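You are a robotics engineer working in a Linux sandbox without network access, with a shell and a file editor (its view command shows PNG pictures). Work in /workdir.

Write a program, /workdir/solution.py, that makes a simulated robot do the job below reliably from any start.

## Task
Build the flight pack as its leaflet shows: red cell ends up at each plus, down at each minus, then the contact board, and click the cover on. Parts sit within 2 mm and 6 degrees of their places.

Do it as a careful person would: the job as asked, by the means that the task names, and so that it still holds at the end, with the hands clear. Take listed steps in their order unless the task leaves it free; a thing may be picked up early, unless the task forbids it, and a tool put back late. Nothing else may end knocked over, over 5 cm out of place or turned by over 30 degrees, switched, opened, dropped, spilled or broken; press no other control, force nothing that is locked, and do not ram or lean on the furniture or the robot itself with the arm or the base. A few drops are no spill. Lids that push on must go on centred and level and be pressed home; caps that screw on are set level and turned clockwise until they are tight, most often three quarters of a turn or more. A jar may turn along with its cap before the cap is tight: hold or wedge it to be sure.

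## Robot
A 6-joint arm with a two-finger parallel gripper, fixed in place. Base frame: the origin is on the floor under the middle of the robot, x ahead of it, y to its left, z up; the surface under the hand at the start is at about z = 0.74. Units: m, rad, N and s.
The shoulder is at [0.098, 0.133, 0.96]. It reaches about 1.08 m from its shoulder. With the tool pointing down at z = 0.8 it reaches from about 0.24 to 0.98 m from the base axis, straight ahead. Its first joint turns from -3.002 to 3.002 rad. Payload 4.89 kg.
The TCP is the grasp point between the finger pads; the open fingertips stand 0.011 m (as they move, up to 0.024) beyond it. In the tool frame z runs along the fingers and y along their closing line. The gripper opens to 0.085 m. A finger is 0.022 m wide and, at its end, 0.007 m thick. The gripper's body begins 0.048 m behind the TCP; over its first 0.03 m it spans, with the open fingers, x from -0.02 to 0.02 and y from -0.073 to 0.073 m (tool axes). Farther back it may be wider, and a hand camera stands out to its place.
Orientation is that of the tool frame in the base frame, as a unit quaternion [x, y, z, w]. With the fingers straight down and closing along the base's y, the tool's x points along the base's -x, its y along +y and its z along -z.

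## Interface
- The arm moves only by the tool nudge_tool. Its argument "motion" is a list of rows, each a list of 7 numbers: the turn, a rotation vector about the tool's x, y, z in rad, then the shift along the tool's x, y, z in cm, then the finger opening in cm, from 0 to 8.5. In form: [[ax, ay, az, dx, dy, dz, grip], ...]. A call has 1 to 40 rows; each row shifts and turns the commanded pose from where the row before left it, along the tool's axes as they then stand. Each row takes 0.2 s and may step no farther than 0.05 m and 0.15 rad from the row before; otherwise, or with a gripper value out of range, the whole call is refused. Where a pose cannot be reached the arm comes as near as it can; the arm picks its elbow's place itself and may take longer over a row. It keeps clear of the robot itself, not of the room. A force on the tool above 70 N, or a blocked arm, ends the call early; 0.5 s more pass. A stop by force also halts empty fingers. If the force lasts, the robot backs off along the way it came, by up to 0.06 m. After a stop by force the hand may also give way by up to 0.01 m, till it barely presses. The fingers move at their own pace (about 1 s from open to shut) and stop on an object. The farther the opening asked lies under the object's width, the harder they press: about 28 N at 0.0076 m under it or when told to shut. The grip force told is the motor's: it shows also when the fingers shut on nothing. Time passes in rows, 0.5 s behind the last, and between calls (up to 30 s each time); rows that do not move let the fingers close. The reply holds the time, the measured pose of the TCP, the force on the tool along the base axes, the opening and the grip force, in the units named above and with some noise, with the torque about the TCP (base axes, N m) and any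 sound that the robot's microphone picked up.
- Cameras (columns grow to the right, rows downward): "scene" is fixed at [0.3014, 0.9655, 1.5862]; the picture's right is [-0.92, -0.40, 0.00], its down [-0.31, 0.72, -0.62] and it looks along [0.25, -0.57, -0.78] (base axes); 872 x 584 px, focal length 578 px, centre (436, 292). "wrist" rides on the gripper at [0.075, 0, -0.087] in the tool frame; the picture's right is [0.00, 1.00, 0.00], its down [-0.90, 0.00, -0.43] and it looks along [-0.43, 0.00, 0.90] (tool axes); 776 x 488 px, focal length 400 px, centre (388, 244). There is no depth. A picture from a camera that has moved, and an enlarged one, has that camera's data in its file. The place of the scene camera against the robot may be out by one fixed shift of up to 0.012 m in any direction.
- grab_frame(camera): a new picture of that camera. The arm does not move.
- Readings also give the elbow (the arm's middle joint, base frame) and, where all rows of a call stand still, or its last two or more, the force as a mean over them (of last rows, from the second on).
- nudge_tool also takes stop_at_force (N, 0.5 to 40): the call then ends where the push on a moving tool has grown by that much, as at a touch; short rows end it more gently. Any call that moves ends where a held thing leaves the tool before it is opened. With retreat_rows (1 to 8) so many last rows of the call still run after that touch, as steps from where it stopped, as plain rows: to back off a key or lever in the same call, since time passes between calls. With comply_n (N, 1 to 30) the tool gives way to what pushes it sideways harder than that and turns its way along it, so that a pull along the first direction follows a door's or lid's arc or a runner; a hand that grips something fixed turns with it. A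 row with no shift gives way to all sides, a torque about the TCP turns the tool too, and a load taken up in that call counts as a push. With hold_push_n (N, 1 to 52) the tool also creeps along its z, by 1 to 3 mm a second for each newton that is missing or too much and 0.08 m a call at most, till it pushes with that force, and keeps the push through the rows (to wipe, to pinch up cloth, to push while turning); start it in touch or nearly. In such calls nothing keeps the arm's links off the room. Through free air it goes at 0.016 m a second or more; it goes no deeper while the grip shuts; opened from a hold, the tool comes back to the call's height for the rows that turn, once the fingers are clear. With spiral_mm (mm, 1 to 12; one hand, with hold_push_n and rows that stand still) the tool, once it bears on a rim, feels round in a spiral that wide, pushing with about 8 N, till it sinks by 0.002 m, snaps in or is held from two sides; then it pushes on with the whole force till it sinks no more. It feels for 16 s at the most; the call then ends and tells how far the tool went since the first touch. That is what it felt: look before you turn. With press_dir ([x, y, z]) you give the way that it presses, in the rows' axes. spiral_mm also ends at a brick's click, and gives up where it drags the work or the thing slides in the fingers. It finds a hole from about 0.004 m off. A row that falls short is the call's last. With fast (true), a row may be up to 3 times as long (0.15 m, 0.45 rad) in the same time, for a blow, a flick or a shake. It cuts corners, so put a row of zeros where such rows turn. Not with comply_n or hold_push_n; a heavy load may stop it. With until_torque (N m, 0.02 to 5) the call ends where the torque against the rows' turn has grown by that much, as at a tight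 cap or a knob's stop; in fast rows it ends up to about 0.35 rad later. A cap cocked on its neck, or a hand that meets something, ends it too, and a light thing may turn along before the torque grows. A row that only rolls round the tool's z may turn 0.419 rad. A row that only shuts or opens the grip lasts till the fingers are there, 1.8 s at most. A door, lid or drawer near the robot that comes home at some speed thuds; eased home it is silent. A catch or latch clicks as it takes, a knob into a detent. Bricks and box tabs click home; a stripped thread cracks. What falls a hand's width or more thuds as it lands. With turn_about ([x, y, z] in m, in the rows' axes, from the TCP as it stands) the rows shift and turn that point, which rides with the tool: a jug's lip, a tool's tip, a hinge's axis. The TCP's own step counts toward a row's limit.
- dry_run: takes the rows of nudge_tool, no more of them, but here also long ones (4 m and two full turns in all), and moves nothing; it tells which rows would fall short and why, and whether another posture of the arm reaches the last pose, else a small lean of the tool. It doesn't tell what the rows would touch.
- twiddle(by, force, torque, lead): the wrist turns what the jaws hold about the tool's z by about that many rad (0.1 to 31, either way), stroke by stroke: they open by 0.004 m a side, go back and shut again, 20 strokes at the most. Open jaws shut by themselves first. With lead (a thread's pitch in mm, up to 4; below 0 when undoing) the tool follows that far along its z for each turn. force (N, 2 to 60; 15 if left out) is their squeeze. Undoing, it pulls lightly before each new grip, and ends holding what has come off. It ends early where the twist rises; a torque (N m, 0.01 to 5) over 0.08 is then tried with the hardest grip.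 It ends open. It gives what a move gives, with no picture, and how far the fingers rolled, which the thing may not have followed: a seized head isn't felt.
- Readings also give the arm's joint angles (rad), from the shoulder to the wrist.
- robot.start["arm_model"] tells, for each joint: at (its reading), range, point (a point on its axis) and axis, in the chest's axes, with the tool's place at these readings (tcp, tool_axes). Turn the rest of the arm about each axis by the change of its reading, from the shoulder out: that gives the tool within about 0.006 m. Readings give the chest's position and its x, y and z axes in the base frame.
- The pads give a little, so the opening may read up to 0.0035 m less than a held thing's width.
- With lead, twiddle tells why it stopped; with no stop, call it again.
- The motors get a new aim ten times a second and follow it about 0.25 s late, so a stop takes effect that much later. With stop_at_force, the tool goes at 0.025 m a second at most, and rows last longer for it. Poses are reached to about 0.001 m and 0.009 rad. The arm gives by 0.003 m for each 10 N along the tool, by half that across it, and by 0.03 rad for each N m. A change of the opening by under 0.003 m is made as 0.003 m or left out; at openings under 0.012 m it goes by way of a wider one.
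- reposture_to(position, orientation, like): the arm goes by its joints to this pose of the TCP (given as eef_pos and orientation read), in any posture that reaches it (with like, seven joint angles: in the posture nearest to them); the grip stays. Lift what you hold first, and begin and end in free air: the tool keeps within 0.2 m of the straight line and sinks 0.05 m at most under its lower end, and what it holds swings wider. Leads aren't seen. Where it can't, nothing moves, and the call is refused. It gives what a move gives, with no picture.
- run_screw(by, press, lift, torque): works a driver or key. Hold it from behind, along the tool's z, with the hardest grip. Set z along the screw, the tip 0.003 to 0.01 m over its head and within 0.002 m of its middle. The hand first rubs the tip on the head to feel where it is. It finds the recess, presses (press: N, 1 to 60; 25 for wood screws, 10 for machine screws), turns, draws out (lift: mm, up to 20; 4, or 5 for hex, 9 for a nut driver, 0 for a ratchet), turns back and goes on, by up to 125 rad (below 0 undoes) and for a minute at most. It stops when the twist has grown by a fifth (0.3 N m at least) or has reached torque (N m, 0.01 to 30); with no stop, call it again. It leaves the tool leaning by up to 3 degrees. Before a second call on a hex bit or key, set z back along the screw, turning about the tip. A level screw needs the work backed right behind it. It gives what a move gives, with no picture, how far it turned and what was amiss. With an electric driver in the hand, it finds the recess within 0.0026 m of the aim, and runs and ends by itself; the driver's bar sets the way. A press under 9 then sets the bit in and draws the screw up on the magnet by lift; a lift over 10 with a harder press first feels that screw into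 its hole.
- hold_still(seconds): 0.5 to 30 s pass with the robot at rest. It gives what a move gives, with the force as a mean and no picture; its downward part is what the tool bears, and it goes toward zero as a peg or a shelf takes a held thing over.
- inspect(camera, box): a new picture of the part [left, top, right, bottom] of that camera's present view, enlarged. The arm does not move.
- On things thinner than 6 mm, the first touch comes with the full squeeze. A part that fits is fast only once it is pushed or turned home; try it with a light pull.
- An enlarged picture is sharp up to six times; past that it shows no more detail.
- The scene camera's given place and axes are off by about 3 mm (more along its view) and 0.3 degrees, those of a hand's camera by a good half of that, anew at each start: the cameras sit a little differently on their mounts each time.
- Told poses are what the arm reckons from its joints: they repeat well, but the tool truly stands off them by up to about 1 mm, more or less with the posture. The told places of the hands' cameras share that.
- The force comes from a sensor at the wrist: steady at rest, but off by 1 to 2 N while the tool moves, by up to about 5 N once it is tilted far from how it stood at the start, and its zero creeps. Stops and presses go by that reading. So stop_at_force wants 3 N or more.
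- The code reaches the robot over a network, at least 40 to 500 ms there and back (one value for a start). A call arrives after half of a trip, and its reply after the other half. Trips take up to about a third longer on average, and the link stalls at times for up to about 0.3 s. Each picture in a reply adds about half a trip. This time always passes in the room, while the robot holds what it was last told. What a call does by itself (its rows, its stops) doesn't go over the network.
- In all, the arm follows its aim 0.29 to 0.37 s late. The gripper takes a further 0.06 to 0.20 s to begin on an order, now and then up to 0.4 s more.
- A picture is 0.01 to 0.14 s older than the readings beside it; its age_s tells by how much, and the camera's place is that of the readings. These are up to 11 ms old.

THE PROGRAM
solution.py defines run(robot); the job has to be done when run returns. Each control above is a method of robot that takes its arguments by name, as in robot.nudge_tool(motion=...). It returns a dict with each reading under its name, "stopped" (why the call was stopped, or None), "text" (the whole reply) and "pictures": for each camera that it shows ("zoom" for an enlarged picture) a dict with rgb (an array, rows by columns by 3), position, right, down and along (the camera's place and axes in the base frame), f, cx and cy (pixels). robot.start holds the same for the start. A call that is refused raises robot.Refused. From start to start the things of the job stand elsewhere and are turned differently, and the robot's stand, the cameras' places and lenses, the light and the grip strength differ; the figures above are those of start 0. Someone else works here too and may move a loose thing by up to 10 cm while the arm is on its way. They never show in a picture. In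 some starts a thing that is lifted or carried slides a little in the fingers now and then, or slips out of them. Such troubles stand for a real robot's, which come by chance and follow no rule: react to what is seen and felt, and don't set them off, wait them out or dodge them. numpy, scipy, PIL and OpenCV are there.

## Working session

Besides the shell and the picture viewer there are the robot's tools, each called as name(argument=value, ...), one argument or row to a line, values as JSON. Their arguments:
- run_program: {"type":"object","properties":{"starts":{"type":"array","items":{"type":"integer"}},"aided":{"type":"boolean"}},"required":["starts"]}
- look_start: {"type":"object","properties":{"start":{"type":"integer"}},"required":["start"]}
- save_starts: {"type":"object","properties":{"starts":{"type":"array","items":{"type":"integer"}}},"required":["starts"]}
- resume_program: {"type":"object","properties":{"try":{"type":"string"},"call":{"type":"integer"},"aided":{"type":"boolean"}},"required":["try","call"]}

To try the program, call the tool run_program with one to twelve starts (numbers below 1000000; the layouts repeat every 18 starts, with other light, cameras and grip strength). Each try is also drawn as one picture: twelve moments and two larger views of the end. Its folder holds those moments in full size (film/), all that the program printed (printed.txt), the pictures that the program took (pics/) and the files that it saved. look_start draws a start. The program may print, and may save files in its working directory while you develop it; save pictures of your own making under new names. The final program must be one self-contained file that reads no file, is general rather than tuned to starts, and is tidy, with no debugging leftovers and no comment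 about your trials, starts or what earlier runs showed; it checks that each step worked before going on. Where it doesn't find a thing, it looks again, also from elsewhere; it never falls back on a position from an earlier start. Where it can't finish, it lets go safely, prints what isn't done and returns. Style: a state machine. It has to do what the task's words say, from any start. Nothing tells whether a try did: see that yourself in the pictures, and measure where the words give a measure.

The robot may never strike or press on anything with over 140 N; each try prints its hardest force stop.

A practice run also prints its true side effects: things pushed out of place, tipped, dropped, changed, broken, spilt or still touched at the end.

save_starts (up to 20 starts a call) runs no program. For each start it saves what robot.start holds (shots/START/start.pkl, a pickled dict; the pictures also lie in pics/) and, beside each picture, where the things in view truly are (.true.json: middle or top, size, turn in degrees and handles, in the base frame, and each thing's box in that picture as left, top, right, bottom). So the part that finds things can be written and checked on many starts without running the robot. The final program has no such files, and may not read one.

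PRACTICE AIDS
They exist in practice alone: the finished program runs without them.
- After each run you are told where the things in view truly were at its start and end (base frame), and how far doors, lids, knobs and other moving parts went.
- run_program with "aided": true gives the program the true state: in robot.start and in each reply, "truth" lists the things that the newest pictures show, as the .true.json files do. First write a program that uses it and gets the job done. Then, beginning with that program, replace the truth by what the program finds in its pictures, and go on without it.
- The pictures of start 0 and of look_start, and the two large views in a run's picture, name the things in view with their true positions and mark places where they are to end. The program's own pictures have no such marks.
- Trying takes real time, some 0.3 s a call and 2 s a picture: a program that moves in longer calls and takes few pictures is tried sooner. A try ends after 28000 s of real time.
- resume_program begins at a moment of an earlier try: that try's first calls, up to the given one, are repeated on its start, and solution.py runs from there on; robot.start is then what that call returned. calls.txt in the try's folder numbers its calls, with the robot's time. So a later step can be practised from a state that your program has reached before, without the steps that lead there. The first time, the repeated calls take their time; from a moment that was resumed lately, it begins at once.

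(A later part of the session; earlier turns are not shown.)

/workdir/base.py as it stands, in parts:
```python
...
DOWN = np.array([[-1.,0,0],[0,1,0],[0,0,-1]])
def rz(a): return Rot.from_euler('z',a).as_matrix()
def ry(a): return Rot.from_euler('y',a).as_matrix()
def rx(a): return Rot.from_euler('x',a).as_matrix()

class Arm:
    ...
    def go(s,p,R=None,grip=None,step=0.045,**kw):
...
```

```bash
cd /workdir; ls runs/003_start2 runs/003_start2/pics; cat runs/003_start2/calls.txt | cut -c1-200
```

```text
runs/003_start2:
calls.txt
film
film.png
pics
printed.txt
solution.py

runs/003_start2/pics:
000_scene.json
000_scene.png
000_wrist.json
000_wrist.png
003_wrist.json
003_wrist.png
006_wrist.json
006_wrist.png
007_zoom.json
007_zoom.png
008_zoom.json
008_zoom.png
009_zoom.json
009_zoom.png
010_zoom.json
010_zoom.png
011_zoom.json
011_zoom.png
014_wrist.json
014_wrist.png
016_wrist.json
016_wrist.png
018_wrist.json
018_wrist.png
021_wrist.json
021_wrist.png
022_zoom.json
022_zoom.png
023_zoom.json
023_zoom.png
024_zoom.json
024_zoom.png
025_zoom.json
025_zoom.png
1 2.1 s nudge_tool
2 3.7 s nudge_tool
3 4.2 s grab_frame
4 6.0 s nudge_tool
5 6.4 s grab_frame
6 7.0 s inspect
7 7.6 s inspect
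8 8.1 s inspect
9 8.7 s inspect
10 9.3 s inspect
11 11.5 s nudge_tool
12 11.9 s grab_frame
13 13.7 s nudge_tool
14 14.1 s grab_frame
15 16.4 s nudge_tool
16 16.8 s grab_frame
17 19.6 s nudge_tool
18 20.0 s grab_frame
19 20.5 s inspect
20 21.1 s inspect
21 21.7 s inspect
22 22.3 s inspect
```

View /workdir/runs/003_start2/film.png

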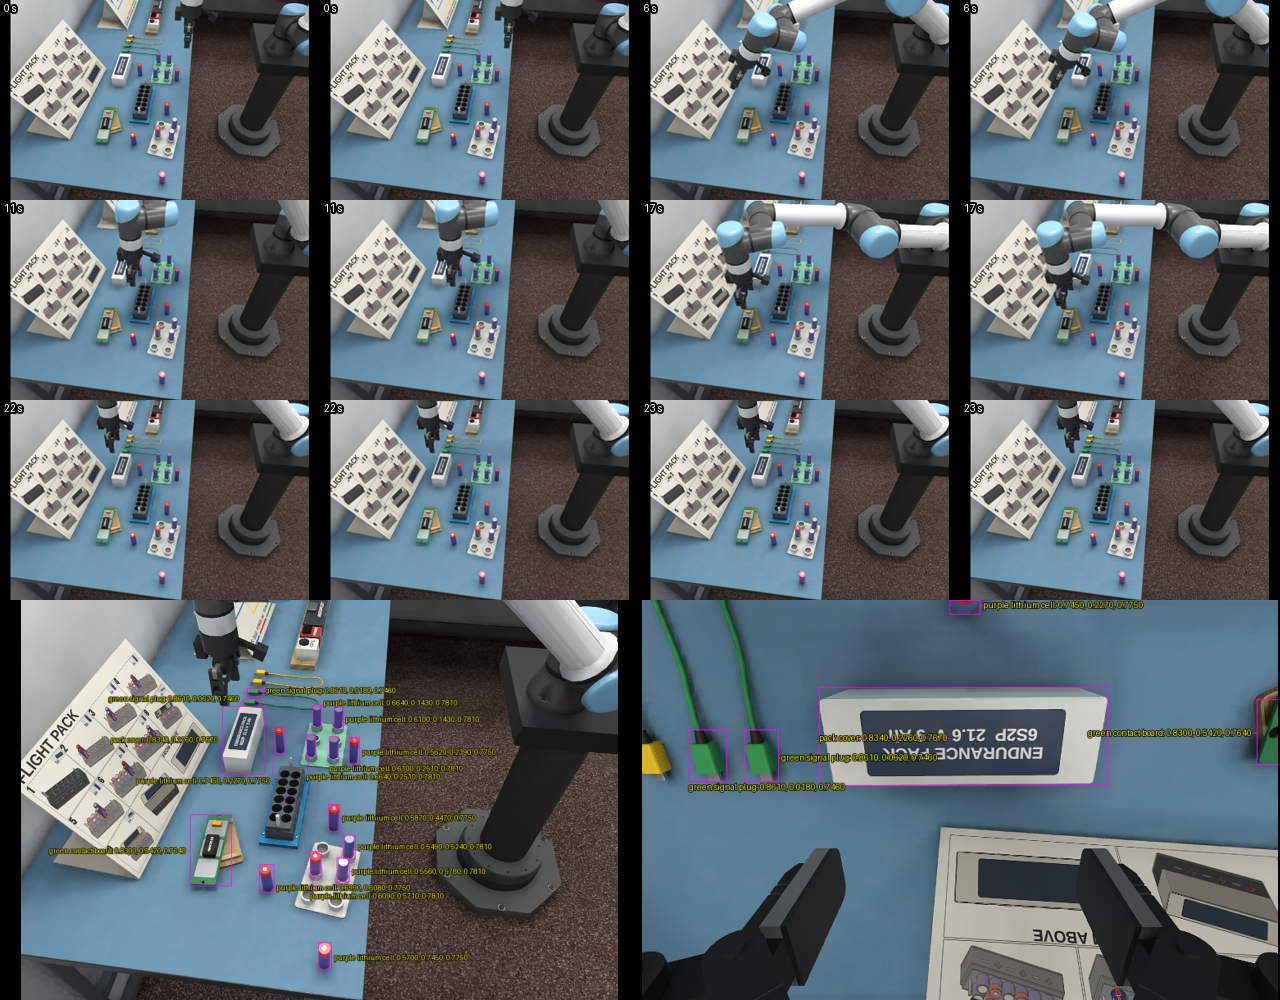

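```bash
cd /workdir; cat > mont.py <<'EOF'
import sys
from PIL import Image, ImageDraw
def mont(files,out,cols=2,scale=1.0,rot=0):
    ims=[Image.open(f).convert('RGB').rotate(rot) for f in files]
    ims=[i.resize((int(i.width*scale),int(i.height*scale)),Image.LANCZOS) for i in ims]
    w=max(i.width for i in ims);h=max(i.height for i in ims)
    M=Image.new('RGB',(w*cols,h*((len(ims)+cols-1)//cols)))
    for k,i in enumerate(ims):
        ImageDraw.Draw(i).text((3,3),'/'.join(files[k].split('/')[-3:]),fill=(255,255,0))
        M.paste(i,((k%cols)*w,(k//cols)*h))
    M.save(out)
if __name__=='__main__':
    mont(sys.argv[5:],sys.argv[1],int(sys.argv[2]),float(sys.argv[3]),int(sys.argv[4]))
EOF
P=runs/003_start2/pics; python3 mont.py tmp/a.png 2 1 180 $P/003_wrist.png $P/006_wrist.png $P/008_zoom.png $P/007_zoom.png; python3 mont.py tmp/b.png 2 1 180 $P/014_wrist.png $P/016_wrist.png $P/018_wrist.png $P/021_wrist.png;  python3 mont.py tmp/c.png 4 1 0 $P/02[2-5]_zoom.png
```

```text
(no output)
```

View /workdir/tmp/a.png

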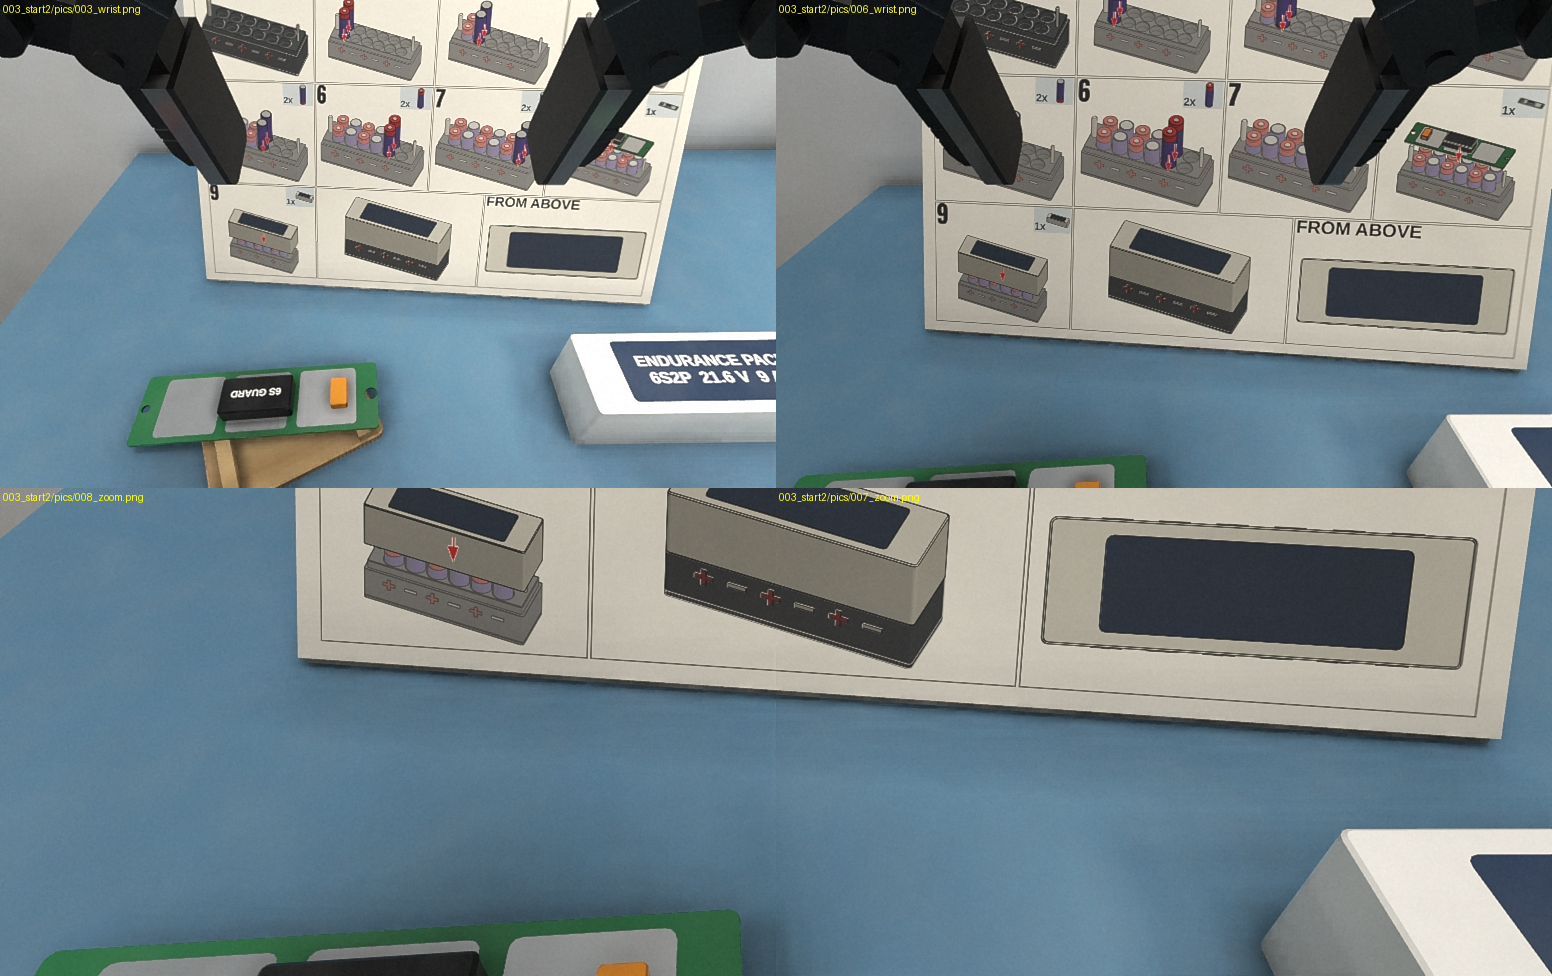

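View /workdir/tmp/b.png

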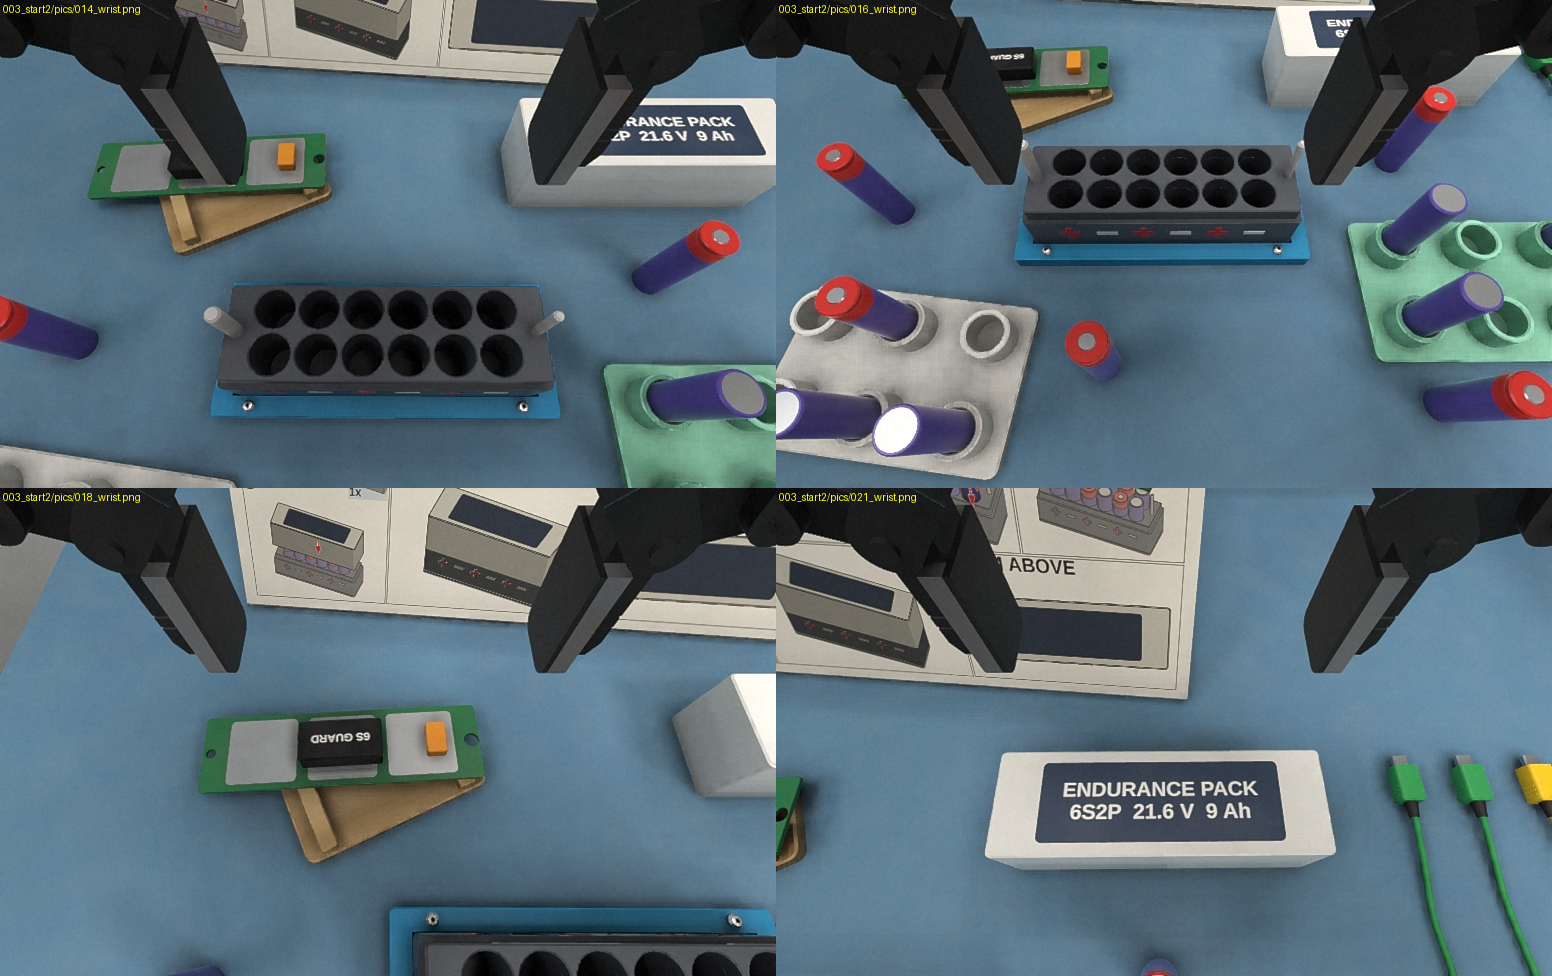

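View /workdir/tmp/c.png

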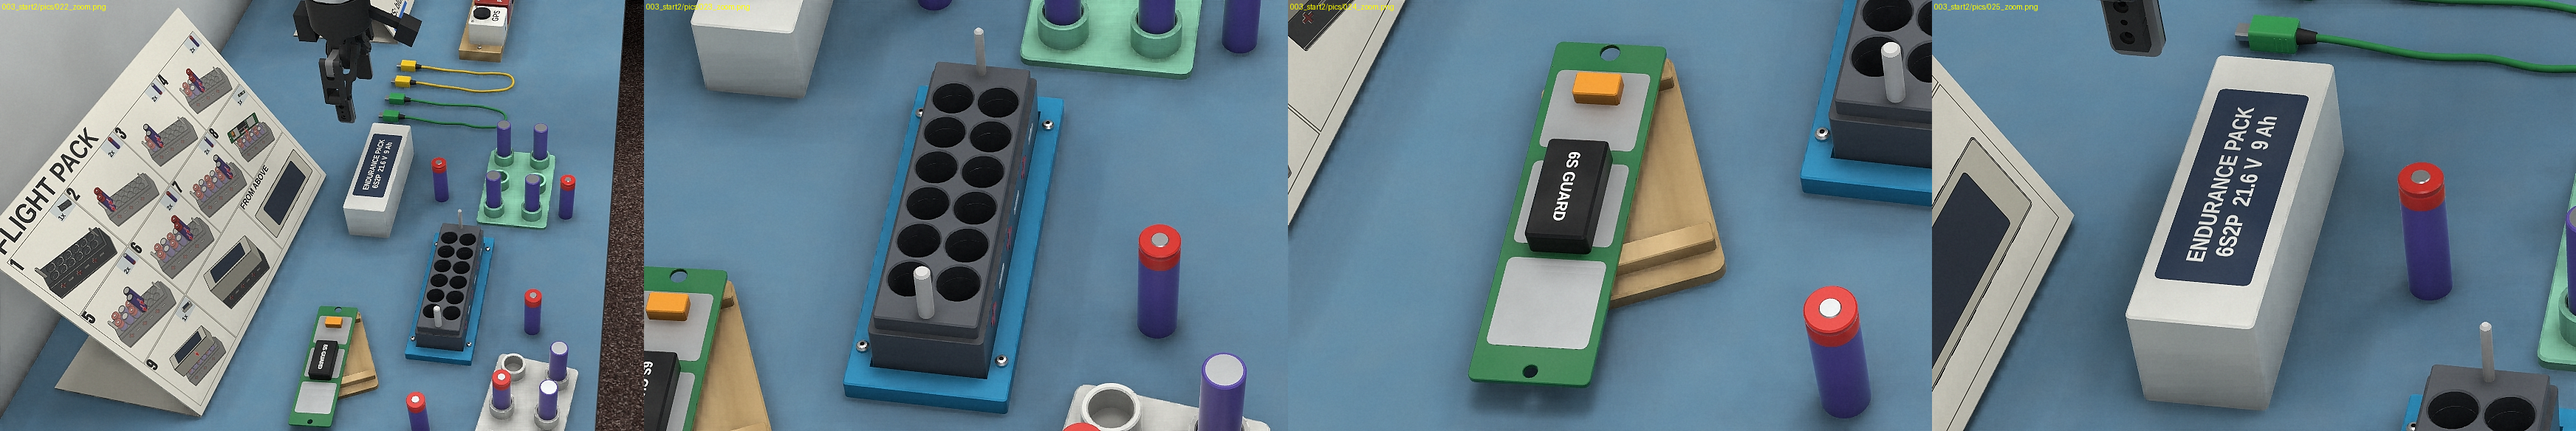

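```bash
cd /workdir; python3 -c "
import json
for s in range(18):
  for c in ['scene','wrist']:
    d=json.load(open('shots/%d/pics/000_%s.true.json'%(s,c)))['things']
    for t in d:
      if 'case' in t['name'] and c=='scene': print(s,t)
"
cat base.py > solution.py; cat >> solution.py <<'EOF'
def zoomat(robot,P,half):
    pic=robot.grab_frame(camera='wrist')['pictures']['wrist']
    return pic
def box_for(a,pts):
    c=a.p+a.R@np.array([0.075,0,-0.087]); M=a.R@np.array([[0,1,0],[-0.9026,0,-0.4303],[-0.4303,0,0.9026]]).T
    q=(np.array(pts)-c)@M; uv=q[:,:2]/q[:,2:]*400+[388,244]
    lo=np.clip(uv.min(0),0,[776,488]);hi=np.clip(uv.max(0),0,[776,488])
    return [int(lo[0]),int(lo[1]),int(hi[0]),int(hi[1])]
def corners(c,h): return [np.array(c)+np.array(h)*[i,j,k] for i in(-1,1) for j in(-1,1) for k in(-1,1)]
def run(robot):
    a=Arm(robot)
    C=np.array([0.697,0.41,0.785]); log=[]
    def look(tgt,R,dist,h):
        d=R@np.array([-0.4303,0,0.9026]); cam=np.array(tgt)-d*dist
        # aim the upper part of the picture at the target
        d=R@np.array([-0.25,0,0.968]); cam=np.array(tgt)-d*dist
        p=cam-R@np.array([0.075,0,-0.087])
        a.go(p,R)
        rep=robot.inspect(camera='wrist',box=box_for(a,corners(tgt,h)))
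        print(rep['text']); log.append((a.rep,rep))
    H=[0.04,0.1,0.03]
    for yaw in [0,-1.57,1.57,3.1,1.57]:
        look(C,rz(yaw)@DOWN,0.22,H)
    look(C,ry(-0.6)@DOWN,0.22,H)
    look(C,ry(0.25)@DOWN,0.22,H)
    look(C+[0,0.07,0],ry(-0.6)@DOWN,0.2,[0.03,0.03,0.04])
    look(C+[0,-0.07,0],ry(-0.6)@DOWN,0.2,[0.03,0.03,0.04])
    B=np.array([0.83,0.542,0.76])
    look(B,ry(-0.3)@DOWN,0.2,[0.035,0.095,0.01])
    look(B,ry(-0.7)@DOWN,0.2,[0.035,0.095,0.01])
    look(B,rx(0.5)@ry(-0.3)@DOWN,0.22,[0.035,0.095,0.01])
    V=np.array([0.834,0.226,0.77])
    look(V,DOWN,0.25,[0.035,0.095,0.03])
    look(V,ry(-0.6)@DOWN,0.25,[0.035,0.095,0.03])
    a.go([0.7,0.4,0.95],DOWN)
    for i in range(4):
        r=robot.nudge_tool(motion=[[0,0,0,0,0,0,8.5]]); print('zero',r['eef_pos'],r['orientation'],r['joint angles'])
    for i in range(5):
        r=robot.nudge_tool(motion=[[0,0,0,0.02,0,0,8.5]]); print('0.2mm',r['eef_pos'],r['orientation'],r['joint angles'])
    for i in range(5):
        r=robot.nudge_tool(motion=[[0,0,0.004,0,0,0,8.5]]); print('4mrad',r['eef_pos'],r['orientation'],r['joint angles'])
    for i in range(5):
        r=robot.nudge_tool(motion=[[0,0,0,0,0,1,8.5]]); print('1cm',r['eef_pos'],r['orientation'],r['joint angles'])
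    for i in range(3):
        r=robot.hold_still(seconds=0.5); print('hold',r['eef_pos'],r['orientation'],r['joint angles'])
    print(robot.dry_run(motion=[[0,0,0,-30,0,0,8.5]]))
    for g in [6,4,3,2,0]:
        r=robot.nudge_tool(motion=[[0,0,0,0,0,0,g]]); print(g,r['finger_gap'],r['time_s'])
        rep=robot.grab_frame(camera='wrist'); log.append((r,rep))
    robot.inspect(camera='scene',box=[250,50,450,300])
    pickle.dump(log,open('log.pkl','wb'))
EOF
```

```text
2 {'name': 'cell case', 'centre': [0.697, 0.41, 0.782], 'size': [0.18, 0.058, 0.083], 'yaw': -90.0, 'tilt': 0, 'foot_top_z': [0.74, 0.823], 'box': [356, 230, 415, 352]}
4 {'name': 'cell case', 'centre': [0.697, 0.31, 0.782], 'size': [0.18, 0.058, 0.083], 'yaw': -90.0, 'tilt': 0, 'foot_top_z': [0.74, 0.823], 'box': [429, 272, 523, 359]}
9 {'name': 'cell case', 'centre': [0.647, 0.41, 0.782], 'size': [0.18, 0.058, 0.083], 'yaw': -90.0, 'tilt': 0, 'foot_top_z': [0.74, 0.823], 'box': [350, 269, 420, 408]}
10 {'name': 'cell case', 'centre': [0.647, 0.31, 0.782], 'size': [0.18, 0.058, 0.083], 'yaw': -90.0, 'tilt': 0, 'foot_top_z': [0.74, 0.823], 'box': [425, 246, 496, 375]}
12 {'name': 'cell case', 'centre': [0.597, 0.41, 0.782], 'size': [0.18, 0.058, 0.083], 'yaw': -90.0, 'tilt': 0, 'foot_top_z': [0.74, 0.823], 'box': [344, 239, 418, 354]}
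15 {'name': 'cell case', 'centre': [0.597, 0.31, 0.782], 'size': [0.18, 0.058, 0.083], 'yaw': -90.0, 'tilt': 0, 'foot_top_z': [0.74, 0.823], 'box': [456, 252, 542, 371]}
16 {'name': 'cell case', 'centre': [0.647, 0.46, 0.782], 'size': [0.18, 0.058, 0.083], 'yaw': -90.0, 'tilt': 0, 'foot_top_z': [0.74, 0.823], 'box': [360, 227, 453, 343]}
```

run_program(
  starts=[2],
  aided=true,
)

```text
start 2: the program ran to its end; ended at 84 s after 63 calls; force stops 0; side effects: none; picture: runs/004_start2/film.png
truly, at the start (base frame, m): purple lithium cell middle [0.57, 0.745, 0.775], turned 68.0 degrees; purple lithium cell middle [0.562, 0.239, 0.775], turned -103.0 degrees; purple lithium cell middle [0.556, 0.578, 0.781], turned -7.0 degrees; purple lithium cell middle [0.549, 0.524, 0.781], turned -7.0 degrees; purple lithium cell middle [0.699, 0.608, 0.775], turned -66.0 degrees; purple lithium cell middle [0.609, 0.571, 0.781], turned -7.0 degrees; purple lithium cell middle [0.61, 0.251, 0.781], turned 0.0 degrees; purple lithium cell middle [0.664, 0.251, 0.781], turned 0.0 degrees; purple lithium cell middle [0.587, 0.447, 0.775], turned -92.0 degrees; purple lithium cell middle [0.745, 0.227, 0.775], turned 157.0 degrees; purple lithium cell middle [0.61, 0.143, 0.781], turned 0.0 degrees; purple lithium cell middle [0.664, 0.143, 0.781], turned 0.0 degrees; green contact board middle [0.83, 0.542, 0.764], turned 94.0 degrees; pack cover middle [0.834, 0.226, 0.767], turned -90.0 degrees; green cell stand middle [0.637, 0.197, 0.752], turned -90.0 degrees; cell case middle [0.697, 0.41, 0.782], turned -90.0 degrees
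truly, at the end (base frame, m): purple lithium cell middle [0.57, 0.745, 0.775], turned 68.0 degrees; purple lithium cell middle [0.562, 0.239, 0.775], turned -103.0 degrees; purple lithium cell middle [0.556, 0.578, 0.781], turned -7.0 degrees; purple lithium cell middle [0.549, 0.524, 0.781], turned -7.0 degrees; purple lithium cell middle [0.699, 0.608, 0.775], turned -66.0 degrees; purple lithium cell middle [0.609, 0.571, 0.781], turned -7.0 degrees; purple lithium cell middle [0.61, 0.251, 0.781], turned 0.0 degrees; purple lithium cell middle [0.664, 0.251, 0.781], turned 0.0 degrees; purple lithium cell middle [0.587, 0.447, 0.775], turned -92.0 degrees; purple lithium cell middle [0.745, 0.227, 0.775], turned 157.0 degrees; purple lithium cell middle [0.61, 0.143, 0.781], turned 0.0 degrees; purple lithium cell middle [0.664, 0.143, 0.781], turned 0.0 degrees; green contact board middle [0.83, 0.542, 0.764], turned 94.0 degrees; pack cover middle [0.834, 0.226, 0.767], turned -90.0 degrees; cell case middle [0.697, 0.41, 0.782], turned -90.0 degrees; contact board rest middle [0.813, 0.518, 0.748], turned -64.0 degrees
s the last pose from here)', 'truth': [{'name': 'purple lithium cell', 'centre': [0.57, 0.745, 0.775], 'size': [0.021, 0.021, 0.07], 'yaw': 68.0, 'tilt': 0, 'foot_top_z': [0.74, 0.81]}, {'name': 'purple lithium cell', 'centre': [0.562, 0.239, 0.775], 'size': [0.021, 0.021, 0.07], 'yaw': -103.0, 'tilt': 0, 'foot_top_z': [0.74, 0.81]}, {'name': 'purple lithium cell', 'centre': [0.556, 0.578, 0.781], 'size': [0.021, 0.021, 0.07], 'yaw': -7.0, 'tilt': 180, 'foot_top_z': [0.746, 0.816]}, {'name': 'purple lithium cell', 'centre': [0.549, 0.524, 0.781], 'size': [0.021, 0.021, 0.07], 'yaw': -7.0, 'tilt': 180, 'foot_top_z': [0.746, 0.816]}, {'name': 'purple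 lithium cell', 'centre': [0.699, 0.608, 0.775], 'size': [0.021, 0.021, 0.07], 'yaw': -66.0, 'tilt': 0, 'foot_top_z': [0.74, 0.81]}, {'name': 'purple lithium cell', 'centre': [0.609, 0.571, 0.781], 'size': [0.021, 0.021, 0.07], 'yaw': -7.0, 'tilt': 0, 'foot_top_z': [0.746, 0.816]}, {'name': 'purple lithium cell', 'centre': [0.61, 0.251, 0.781], 'size': [0.021, 0.021, 0.07], 'yaw': 0.0, 'tilt': 180, 'foot_top_z': [0.746, 0.816]}, {'name': 'purple lithium cell', 'centre': [0.664, 0.251, 0.781], 'size': [0.021, 0.021, 0.07], 'yaw': 0.0, 'tilt': 180, 'foot_top_z': [0.746, 0.816]}, {'name': 'purple lithium cell', 'centre': [0.587, 0.447, 0.775], 'size': [0.021, 0.021, 0.07], 'yaw': -92.0, 'tilt': 0, 'foot_top_z': [0.74, 0.81]}, {'name': 'purple lithium cell', 'centre': [0.745, 0.227, 0.775], 'size': [0.021, 0.021, 0.07], 'yaw': 157.0, 'tilt': 0, 'foot_top_z': [0.74, 0.81]}, {'name': 'purple lithium cell', 'centre': [0.61, 0.143, 0.781], 'size': [0.021, 0.021, 0.07], 'yaw': 0.0, 'tilt': 180, 'foot_top_z': [0.746, 0.816]}, {'name': 'purple lithium cell', 'centre': [0.664, 0.143, 0.781], 'size': [0.021, 0.021, 0.07], 'yaw': 0.0, 'tilt': 180, 'foot_top_z': [0.746, 0.816]}, {'name': 'green contact board', 'centre': [0.83, 0.542, 0.764], 'size': [0.173, 0.05, 0.015], 'yaw': 94.0, 'tilt': 0, 'foot_top_z': [0.756, 0.771]}, {'name': 'pack cover', 'centre': [0.834, 0.226, 0.767], 'size': [0.18, 0.058, 0.054], 'yaw': -90.0, 'tilt': 0, 'foot_top_z': [0.74, 0.794]}, {'name': 'cell case', 'centre': [0.697, 0.41, 0.782], 'size': [0.18, 0.058, 0.083], 'yaw': -90.0, 'tilt': 0, 'foot_top_z': [0.74, 0.823]}, {'name': 'contact board rest', 'centre': [0.813, 0.518, 0.748], 'size': [0.12, 0.06, 0.016], 'yaw': -64.0, 'tilt': 0, 'foot_top_z': [0.74, 0.756]}], 'pictures': {}}
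6 0.0604 73.8
4 0.0404 76.0
3 0.0304 78.0
2 0.0204 80.2
0 0.0 82.5
```

```bash
cd /workdir; cut -c1-220 runs/004_start2/printed.txt; ls runs/004_start2 runs/004_start2/pics | grep png | tr '\n' ' '; P=runs/004_start2/pics; python3 mont.py tmp/a.png 3 0.8 180 $(ls $P/*zoom.png | head -14)
```

```text
go [0.717 0.41  0.911] err mm [-0.4  0.2 -0.5] rot [-0.002  0.002  0.002] None [] 2.1
1.67 times; it has an f, cx and cy of its own
go [0.697 0.39  0.911] err mm [0.5 0.4 0. ] rot [ 0.     -0.0028 -0.0022] None [] 6.1
1.39 times; it has an f, cx and cy of its own
go [0.697 0.43  0.911] err mm [  0.5 -26.3  -0.1] rot [1.7000e-03 1.7000e-03 2.0397e+00] None [] 9.5
1.54 times; it has an f, cx and cy of its own
go [0.677  0.4108 0.911 ] err mm [20.8 -8.1 -0.2] rot [ 8.100e-03 -2.000e-04  5.039e-01] None [] 11.3
1.55 times; it has an f, cx and cy of its own
go [0.697 0.43  0.911] err mm [  0.8 -27.3  -0.1] rot [ 0.0068 -0.0068  2.0339] None [] 13.2
1.55 times; it has an f, cx and cy of its own
go [0.6424 0.41   0.9003] err mm [-0.1 -0.4  0.3] rot [ 0.0007 -0.0049  0.0044] None [] 18.9
1.61 times; it has an f, cx and cy of its own
go [0.7475 0.41   0.9021] err mm [ 0.7 -1.4  0.2] rot [-0.0005  0.0047 -0.004 ] None [] 21.9
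1.74 times; it has an f, cx and cy of its own
go [0.6574 0.48   0.8871] err mm [-0.7  0.9 -0.4] rot [ 0.0012 -0.0011 -0.0038] None [] 25.2
2.35 times; it has an f, cx and cy of its own
go [0.6574 0.34   0.8871] err mm [ 0.4 -0.6 -0.2] rot [ 0.002  -0.003   0.0069] None [] 27.6
2.34 times; it has an f, cx and cy of its own
go [0.8224 0.542  0.8692] err mm [ 0.3  0.5 -1.5] rot [-0.0031  0.0029 -0.0065] None [] 30.6
1.68 times; it has an f, cx and cy of its own
go [0.7804 0.542  0.8576] err mm [ 0.8 -0.8  0.3] rot [-0.0002 -0.0004  0.0063] None [] 33.0
1.63 times; it has an f, cx and cy of its own
go [0.8119 0.4815 0.8708] err mm [-0.6  0.3 -0.3] rot [ 0.0014  0.0025 -0.0034] None [] 35.7
2.07 times; it has an f, cx and cy of its own
go [0.8465 0.226  0.925 ] err mm [ 0.4 -0.2  1.2] rot [-0.002  0.     0.002] None [] 38.6
2.08 times; it has an f, cx and cy of its own
go [0.7568 0.226  0.905 ] err mm [-0.4  0.1 -0.2] rot [ 0.0019 -0.0011  0.0006] None [] 41.2
2.04 times; it has an f, cx and cy of its own
go [0.7  0.4  0.95] err mm [ 0.4  0.3 -0.7] rot [-0.008 -0.004  0.   ] None [] 43.8
zero [0.7005, 0.4002, 0.9494] [0.0, 1.0, -0.003, 0.001] [0.382, 0.672, 0.0, 1.159, 1.831, 1.576, 0.382]
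zero [0.7005, 0.4002, 0.9494] [0.0, 1.0, -0.003, 0.001] [0.382, 0.672, 0.0, 1.159, 1.831, 1.576, 0.382]
zero [0.7005, 0.4002, 0.9494] [0.0, 1.0, -0.003, 0.001] [0.382, 0.672, 0.0, 1.159, 1.831, 1.576, 0.382]
zero [0.7005, 0.4002, 0.9494] [0.0, 1.0, -0.003, 0.001] [0.382, 0.672, 0.0, 1.159, 1.831, 1.576, 0.382]
0.2mm [0.7005, 0.4002, 0.9494] [0.0, 1.0, -0.003, 0.001] [0.382, 0.672, 0.0, 1.159, 1.831, 1.576, 0.382]
0.2mm [0.7005, 0.4002, 0.9494] [0.0, 1.0, -0.003, 0.001] [0.382, 0.672, 0.0, 1.159, 1.831, 1.576, 0.382]
0.2mm [0.7005, 0.4002, 0.9494] [0.0, 1.0, -0.003, 0.001] [0.382, 0.672, 0.0, 1.159, 1.831, 1.576, 0.382]
0.2mm [0.7005, 0.4002, 0.9494] [0.0, 1.0, -0.003, 0.001] [0.382, 0.672, 0.0, 1.159, 1.831, 1.576, 0.382]
0.2mm [0.6992, 0.4001, 0.9496] [0.0, 1.0, -0.003, 0.001] [0.382, 0.67, 0.0, 1.162, 1.833, 1.576, 0.382]
4mrad [0.6992, 0.4001, 0.9496] [0.004, 1.0, -0.003, 0.001] [0.382, 0.67, 0.0, 1.162, 1.833, 1.576, 0.391]
4mrad [0.6992, 0.4001, 0.9496] [0.004, 1.0, -0.003, 0.001] [0.382, 0.67, 0.0, 1.162, 1.833, 1.576, 0.391]
4mrad [0.6992, 0.4001, 0.9496] [0.004, 1.0, -0.003, 0.001] [0.382, 0.67, 0.0, 1.162, 1.833, 1.576, 0.391]
4mrad [0.6994, 0.4001, 0.949] [0.009, 1.0, -0.003, 0.001] [0.382, 0.67, 0.0, 1.164, 1.834, 1.576, 0.4]
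4mrad [0.6994, 0.4001, 0.9491] [0.009, 1.0, -0.003, 0.001] [0.382, 0.67, 0.0, 1.164, 1.834, 1.576, 0.4]
1cm [0.6992, 0.4002, 0.9392] [0.009, 1.0, -0.003, 0.001] [0.382, 0.677, 0.0, 1.178, 1.854, 1.576, 0.4]
1cm [0.6995, 0.4004, 0.9293] [0.009, 1.0, -0.003, 0.001] [0.382, 0.684, 0.0, 1.192, 1.876, 1.576, 0.4]
1cm [0.6993, 0.4003, 0.9192] [0.009, 1.0, -0.003, 0.001] [0.382, 0.693, 0.0, 1.204, 1.897, 1.576, 0.4]
1cm [0.6993, 0.4003, 0.9093] [0.009, 1.0, -0.003, 0.001] [0.382, 0.702, 0.0, 1.216, 1.918, 1.576, 0.4]
1cm [0.6995, 0.4001, 0.8992] [0.009, 1.0, -0.003, 0.001] [0.382, 0.71, 0.0, 1.229, 1.939, 1.576, 0.4]
hold [0.6995, 0.4001, 0.8991] [0.009, 1.0, -0.003, 0.001] [0.382, 0.71, 0.0, 1.229, 1.939, 1.576, 0.4]
hold [0.6995, 0.4001, 0.8991] [0.009, 1.0, -0.003, 0.001] [0.382, 0.71, 0.0, 1.229, 1.939, 1.576, 0.4]
hold [0.6995, 0.4001, 0.8991] [0.009, 1.0, -0.003, 0.001] [0.382, 0.71, 0.0, 1.229, 1.939, 1.576, 0.4]
{'stopped': None, 'text': 'would fall short: row 1 (row 1: joint 3 at its end (1 is at the shoulder); short by 0.122 m and 0.0 rad; no clear posture reaches the last pose from here)', 'would fall short': 'row 1 (row 1: j
6 0.0604 73.8
4 0.0404 76.0
3 0.0304 78.0
2 0.0204 80.2
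0 0.0 82.5
film.png 000_scene.png 000_wrist.png 002_zoom.png 005_zoom.png 007_zoom.png 010_zoom.png 012_zoom.png 015_zoom.png 017_zoom.png 020_zoom.png 022_zoom.png 025_zoom.png 027_zoom.png 030_zoom.png 032_zoom.png 035_zoom.png 066_wrist.png 069_wrist.png 071_wrist.png 074_wrist.png 076_wrist.png 077_zoom.png 
```

View /workdir/tmp/a.png

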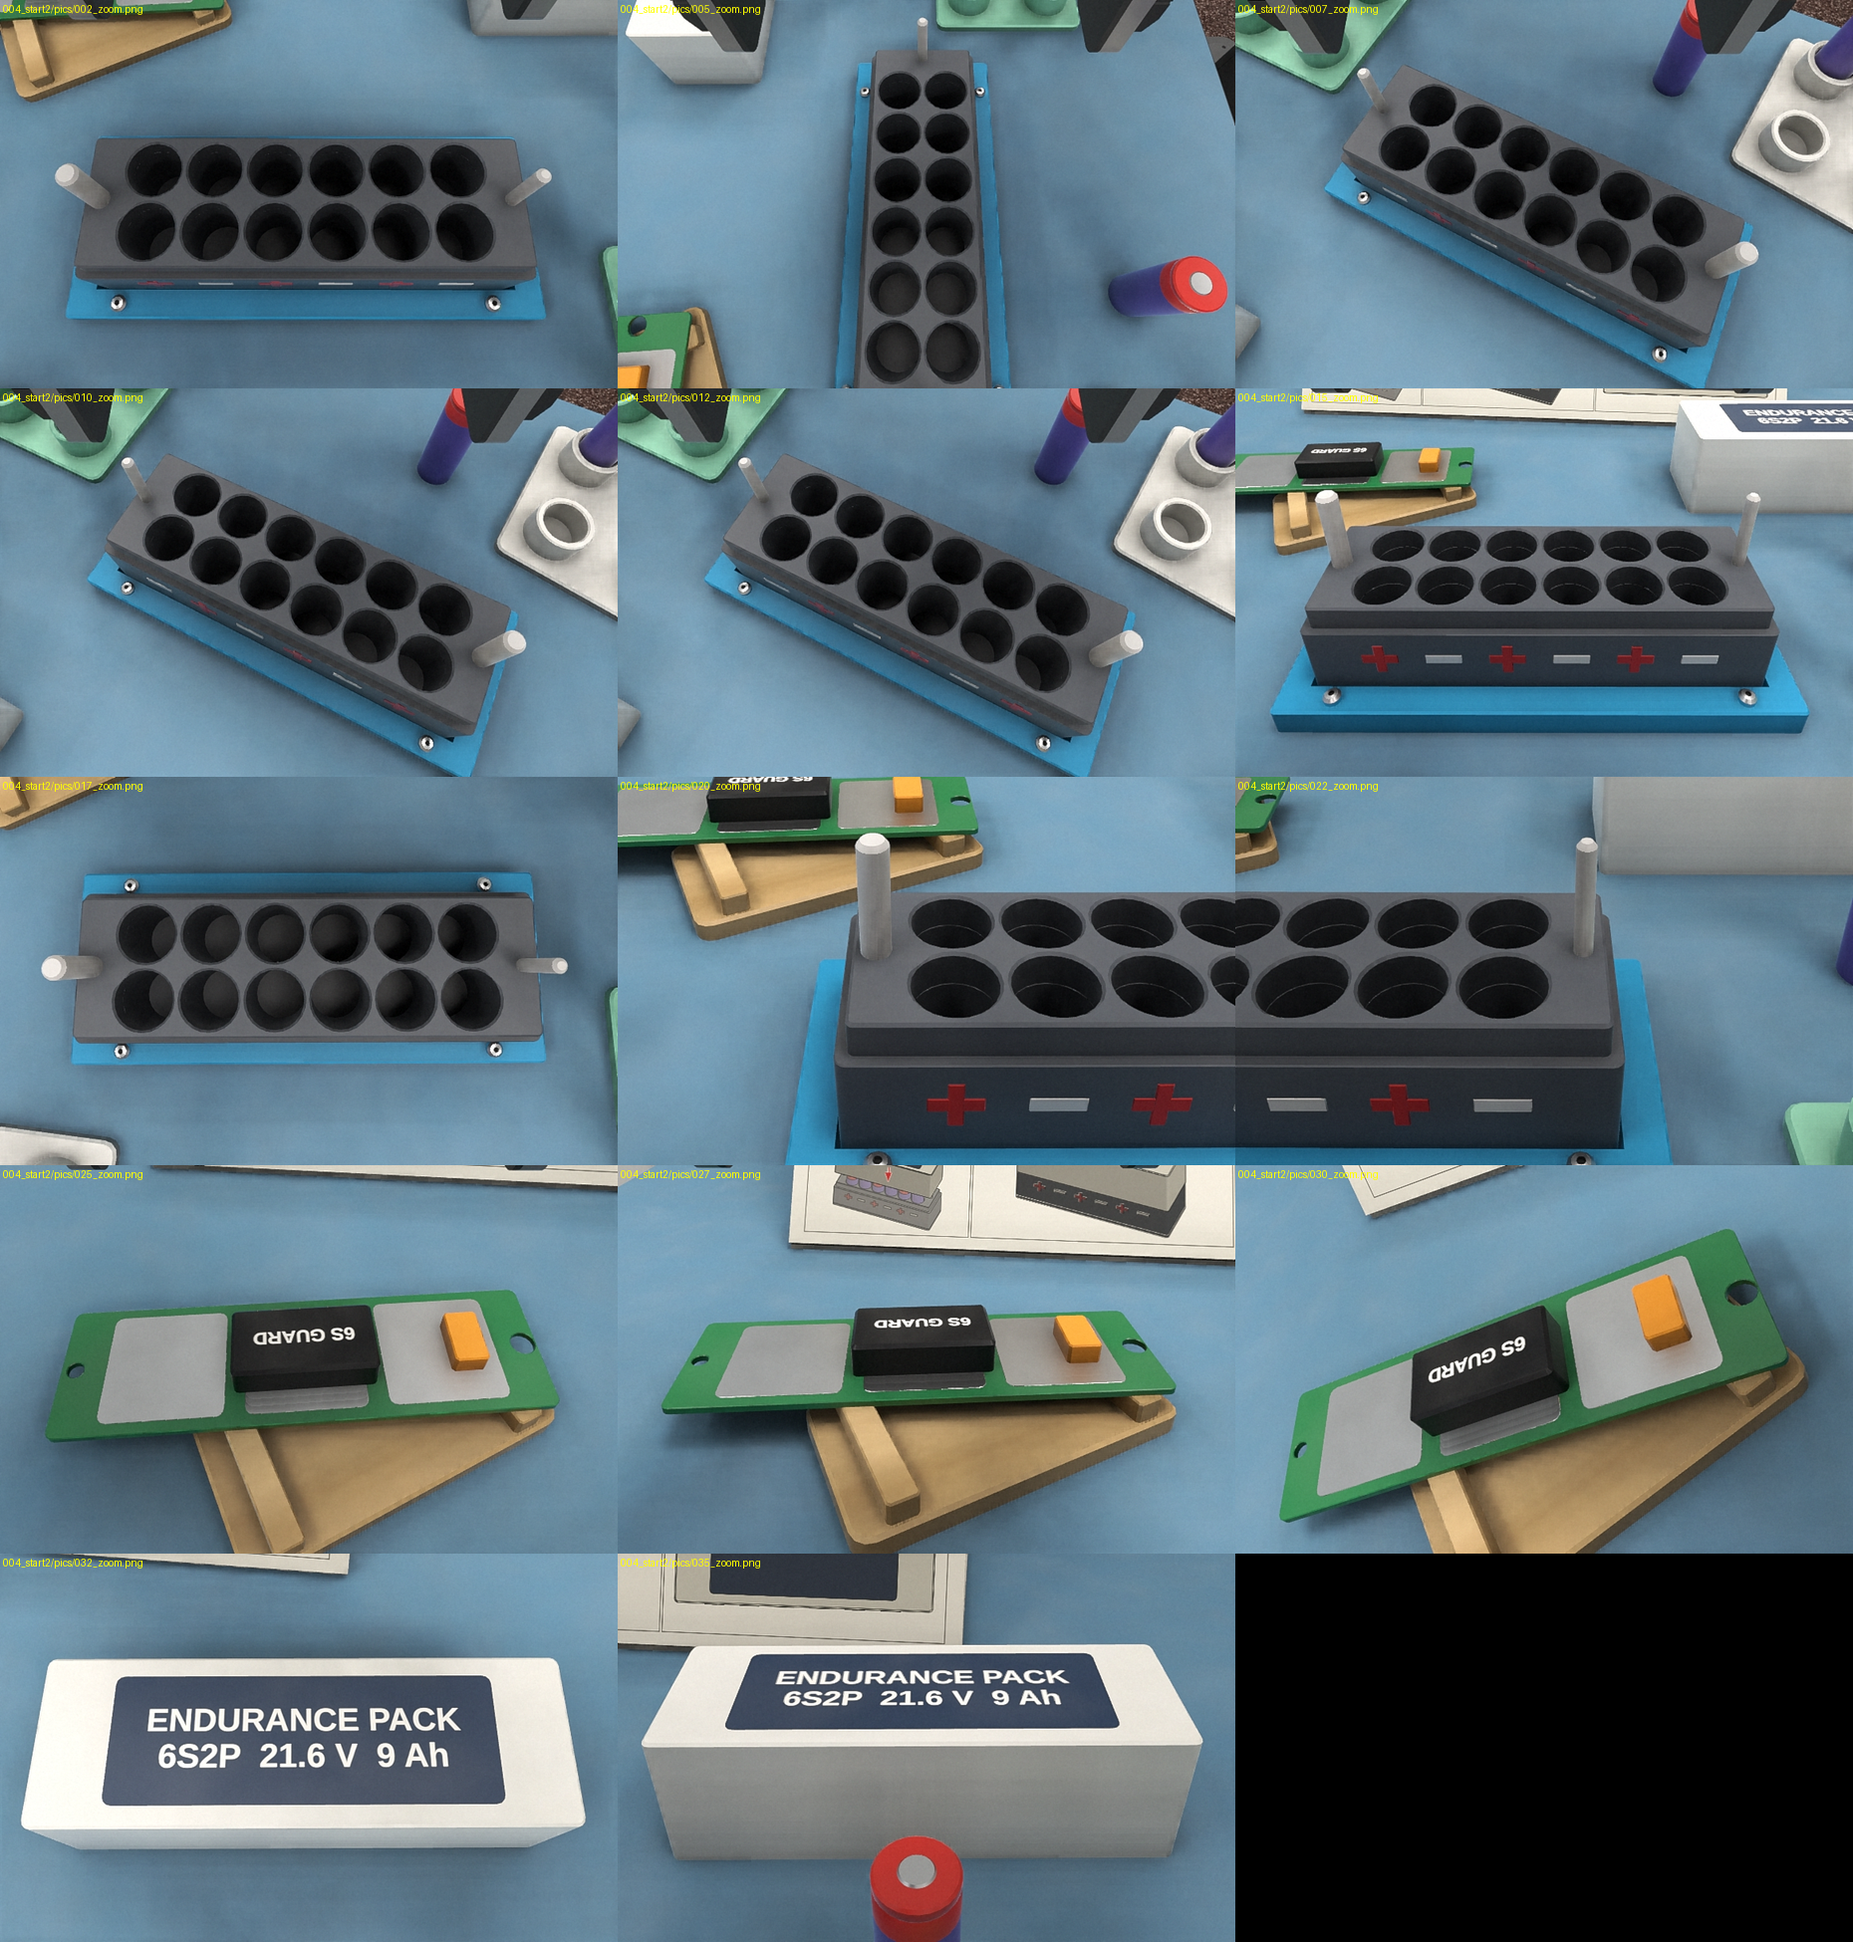

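```bash
cd /workdir; cat > geo.py <<'EOF'
import pickle, numpy as np, cv2
from scipy.optimize import least_squares
from scipy.spatial.transform import Rotation as Rot
log=pickle.load(open('runs/004_start2/log.pkl','rb'))
pics=[r['pictures']['zoom'] for _,r in log[:14]]
def M(p): 
    A=np.array([p['right'],p['down'],p['along']]).T
    u,_,v=np.linalg.svd(A); return u@v
def proj(p,X,d=np.zeros(6)):
    R=M(p); c=p['position']+R@d[:3]; R=R@Rot.from_rotvec(d[3:6]).as_matrix()
    q=(np.asarray(X)-c)@R
    return q[...,:2]/q[...,2:]*p['f']+[p['cx']-.5,p['cy']-.5]
def back(p,uv,z,d=np.zeros(6)):
    R=M(p); c=p['position']+R@d[:3]; R=R@Rot.from_rotvec(d[3:6]).as_matrix()
    uv=np.asarray(uv,float)
    r=np.concatenate([(uv-[p['cx']-.5,p['cy']-.5])/p['f'],np.ones(uv.shape[:-1]+(1,))],-1)@R.T
    return c+r*((z-c[2])/r[...,2:])
def rect(p,c,z,hx,hy,res,d=np.zeros(6)):
    xs=np.arange(-hx,hx,res);ys=np.arange(-hy,hy,res)
    X,Y=np.meshgrid(xs,ys,indexing='ij')
    uv=proj(p,np.stack([X+c[0],Y+c[1],0*X+z],-1),d).astype(np.float32)
    return cv2.remap(p['rgb'],uv[...,0],uv[...,1],cv2.INTER_CUBIC)
EOF
cat > g1.py <<'EOF'
from geo import *
from scipy import ndimage as ni
obs=[]
for i in [0,1,2,5,6]:
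    p=pics[i]; g=cv2.GaussianBlur(p['rgb'].astype(np.float32).mean(2),(0,0),0.8)
    for a in range(2):
        for k in range(6):
            c=np.array([0.697+(a-.5)*0.0245,0.41+(k-2.5)*0.0245,0.78])
            ok=True
            for it in range(3):
                an=np.linspace(0,2*np.pi,48,endpoint=False); rr=np.arange(0.0085,0.0135,0.0001) if it==0 else np.arange(0.0100,0.0124,0.00005)
                P=c+np.stack([np.cos(an)[:,None]*rr,np.sin(an)[:,None]*rr,0*an[:,None]*rr],-1)
                uv=proj(p,P)
                if uv.min()<0 or uv[...,1].max()>487: ok=False;break
                v=ni.map_coordinates(g,[uv[...,1],uv[...,0]],order=1)
                j=np.argmax(np.gradient(v,axis=1),1); E=P[np.arange(48),j]
                r=least_squares(lambda x:np.hypot(E[:,0]-x[0],E[:,1]-x[1])-x[2],[c[0],c[1],0.011],loss='soft_l1',f_scale=1e-4,x_scale=1e-3)
                c[:2]=r.x[:2]
            if ok: obs.append((i,a,k,proj(p,c),r.x[2]));print(i,a,k,np.round(r.x*1000,2),np.round(np.median(abs(r.fun))*1000,3))
def res(x):
    out=[]
    for i,a,k,uv,_ in obs:
        l=np.array([(a-.5)*x[4],(k-2.5)*x[5],0]); X=x[:3]+Rot.from_rotvec([0,0,x[3]]).apply(l)
        out+=list(proj(pics[i],X,x[6:])-uv)
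    return np.r_[out,x[6:9]/0.002*.3,x[9:]/0.003*.3]
r=least_squares(res,np.r_[0.697,0.41,0.78,0,0.0245,0.0245,np.zeros(6)],x_scale=1e-3)
print(np.round(r.x*1000,2),r.fun.std());np.save('tmp/d.npy',r.x)
EOF
python3 g1.py | awk 'NR%4==0 || NR>56'
```

```text
0 0 3 [685.71 422.66  11.55] 0.078
0 1 1 [711.54 370.85  11.49] 0.059
0 1 5 [711.72 474.43  11.54] 0.049
1 0 3 [684.64 421.35  11.55] 0.091
1 1 1 [710.38 369.53  11.52] 0.098
1 1 5 [710.18 473.28  11.88] 0.231
2 0 3 [682.29 421.72  11.47] 0.088
2 1 1 [708.03 369.98  11.56] 0.106
2 1 5 [708.19 473.46  11.51] 0.048
5 0 3 [683.16 422.31  10.85] 0.536
5 1 1 [706.98 373.13  11.31] 0.324
5 1 5 [707.32 471.57  11.31] 0.41
6 0 3 [683.09 423.58  12.05] 0.123
6 1 1 [708.91 371.64  11.87] 0.182
6 1 2 [708.89 397.44  11.84] 0.142
6 1 3 [709.   423.53  11.88] 0.139
6 1 4 [709.27 449.    11.61] 0.126
6 1 5 [709.39 474.9   11.58] 0.076
[697.04 409.5  779.94   5.55  23.16  22.97  -1.42  -8.97  20.91 -23.12
   6.41  -5.57] 2.877387864290651
```

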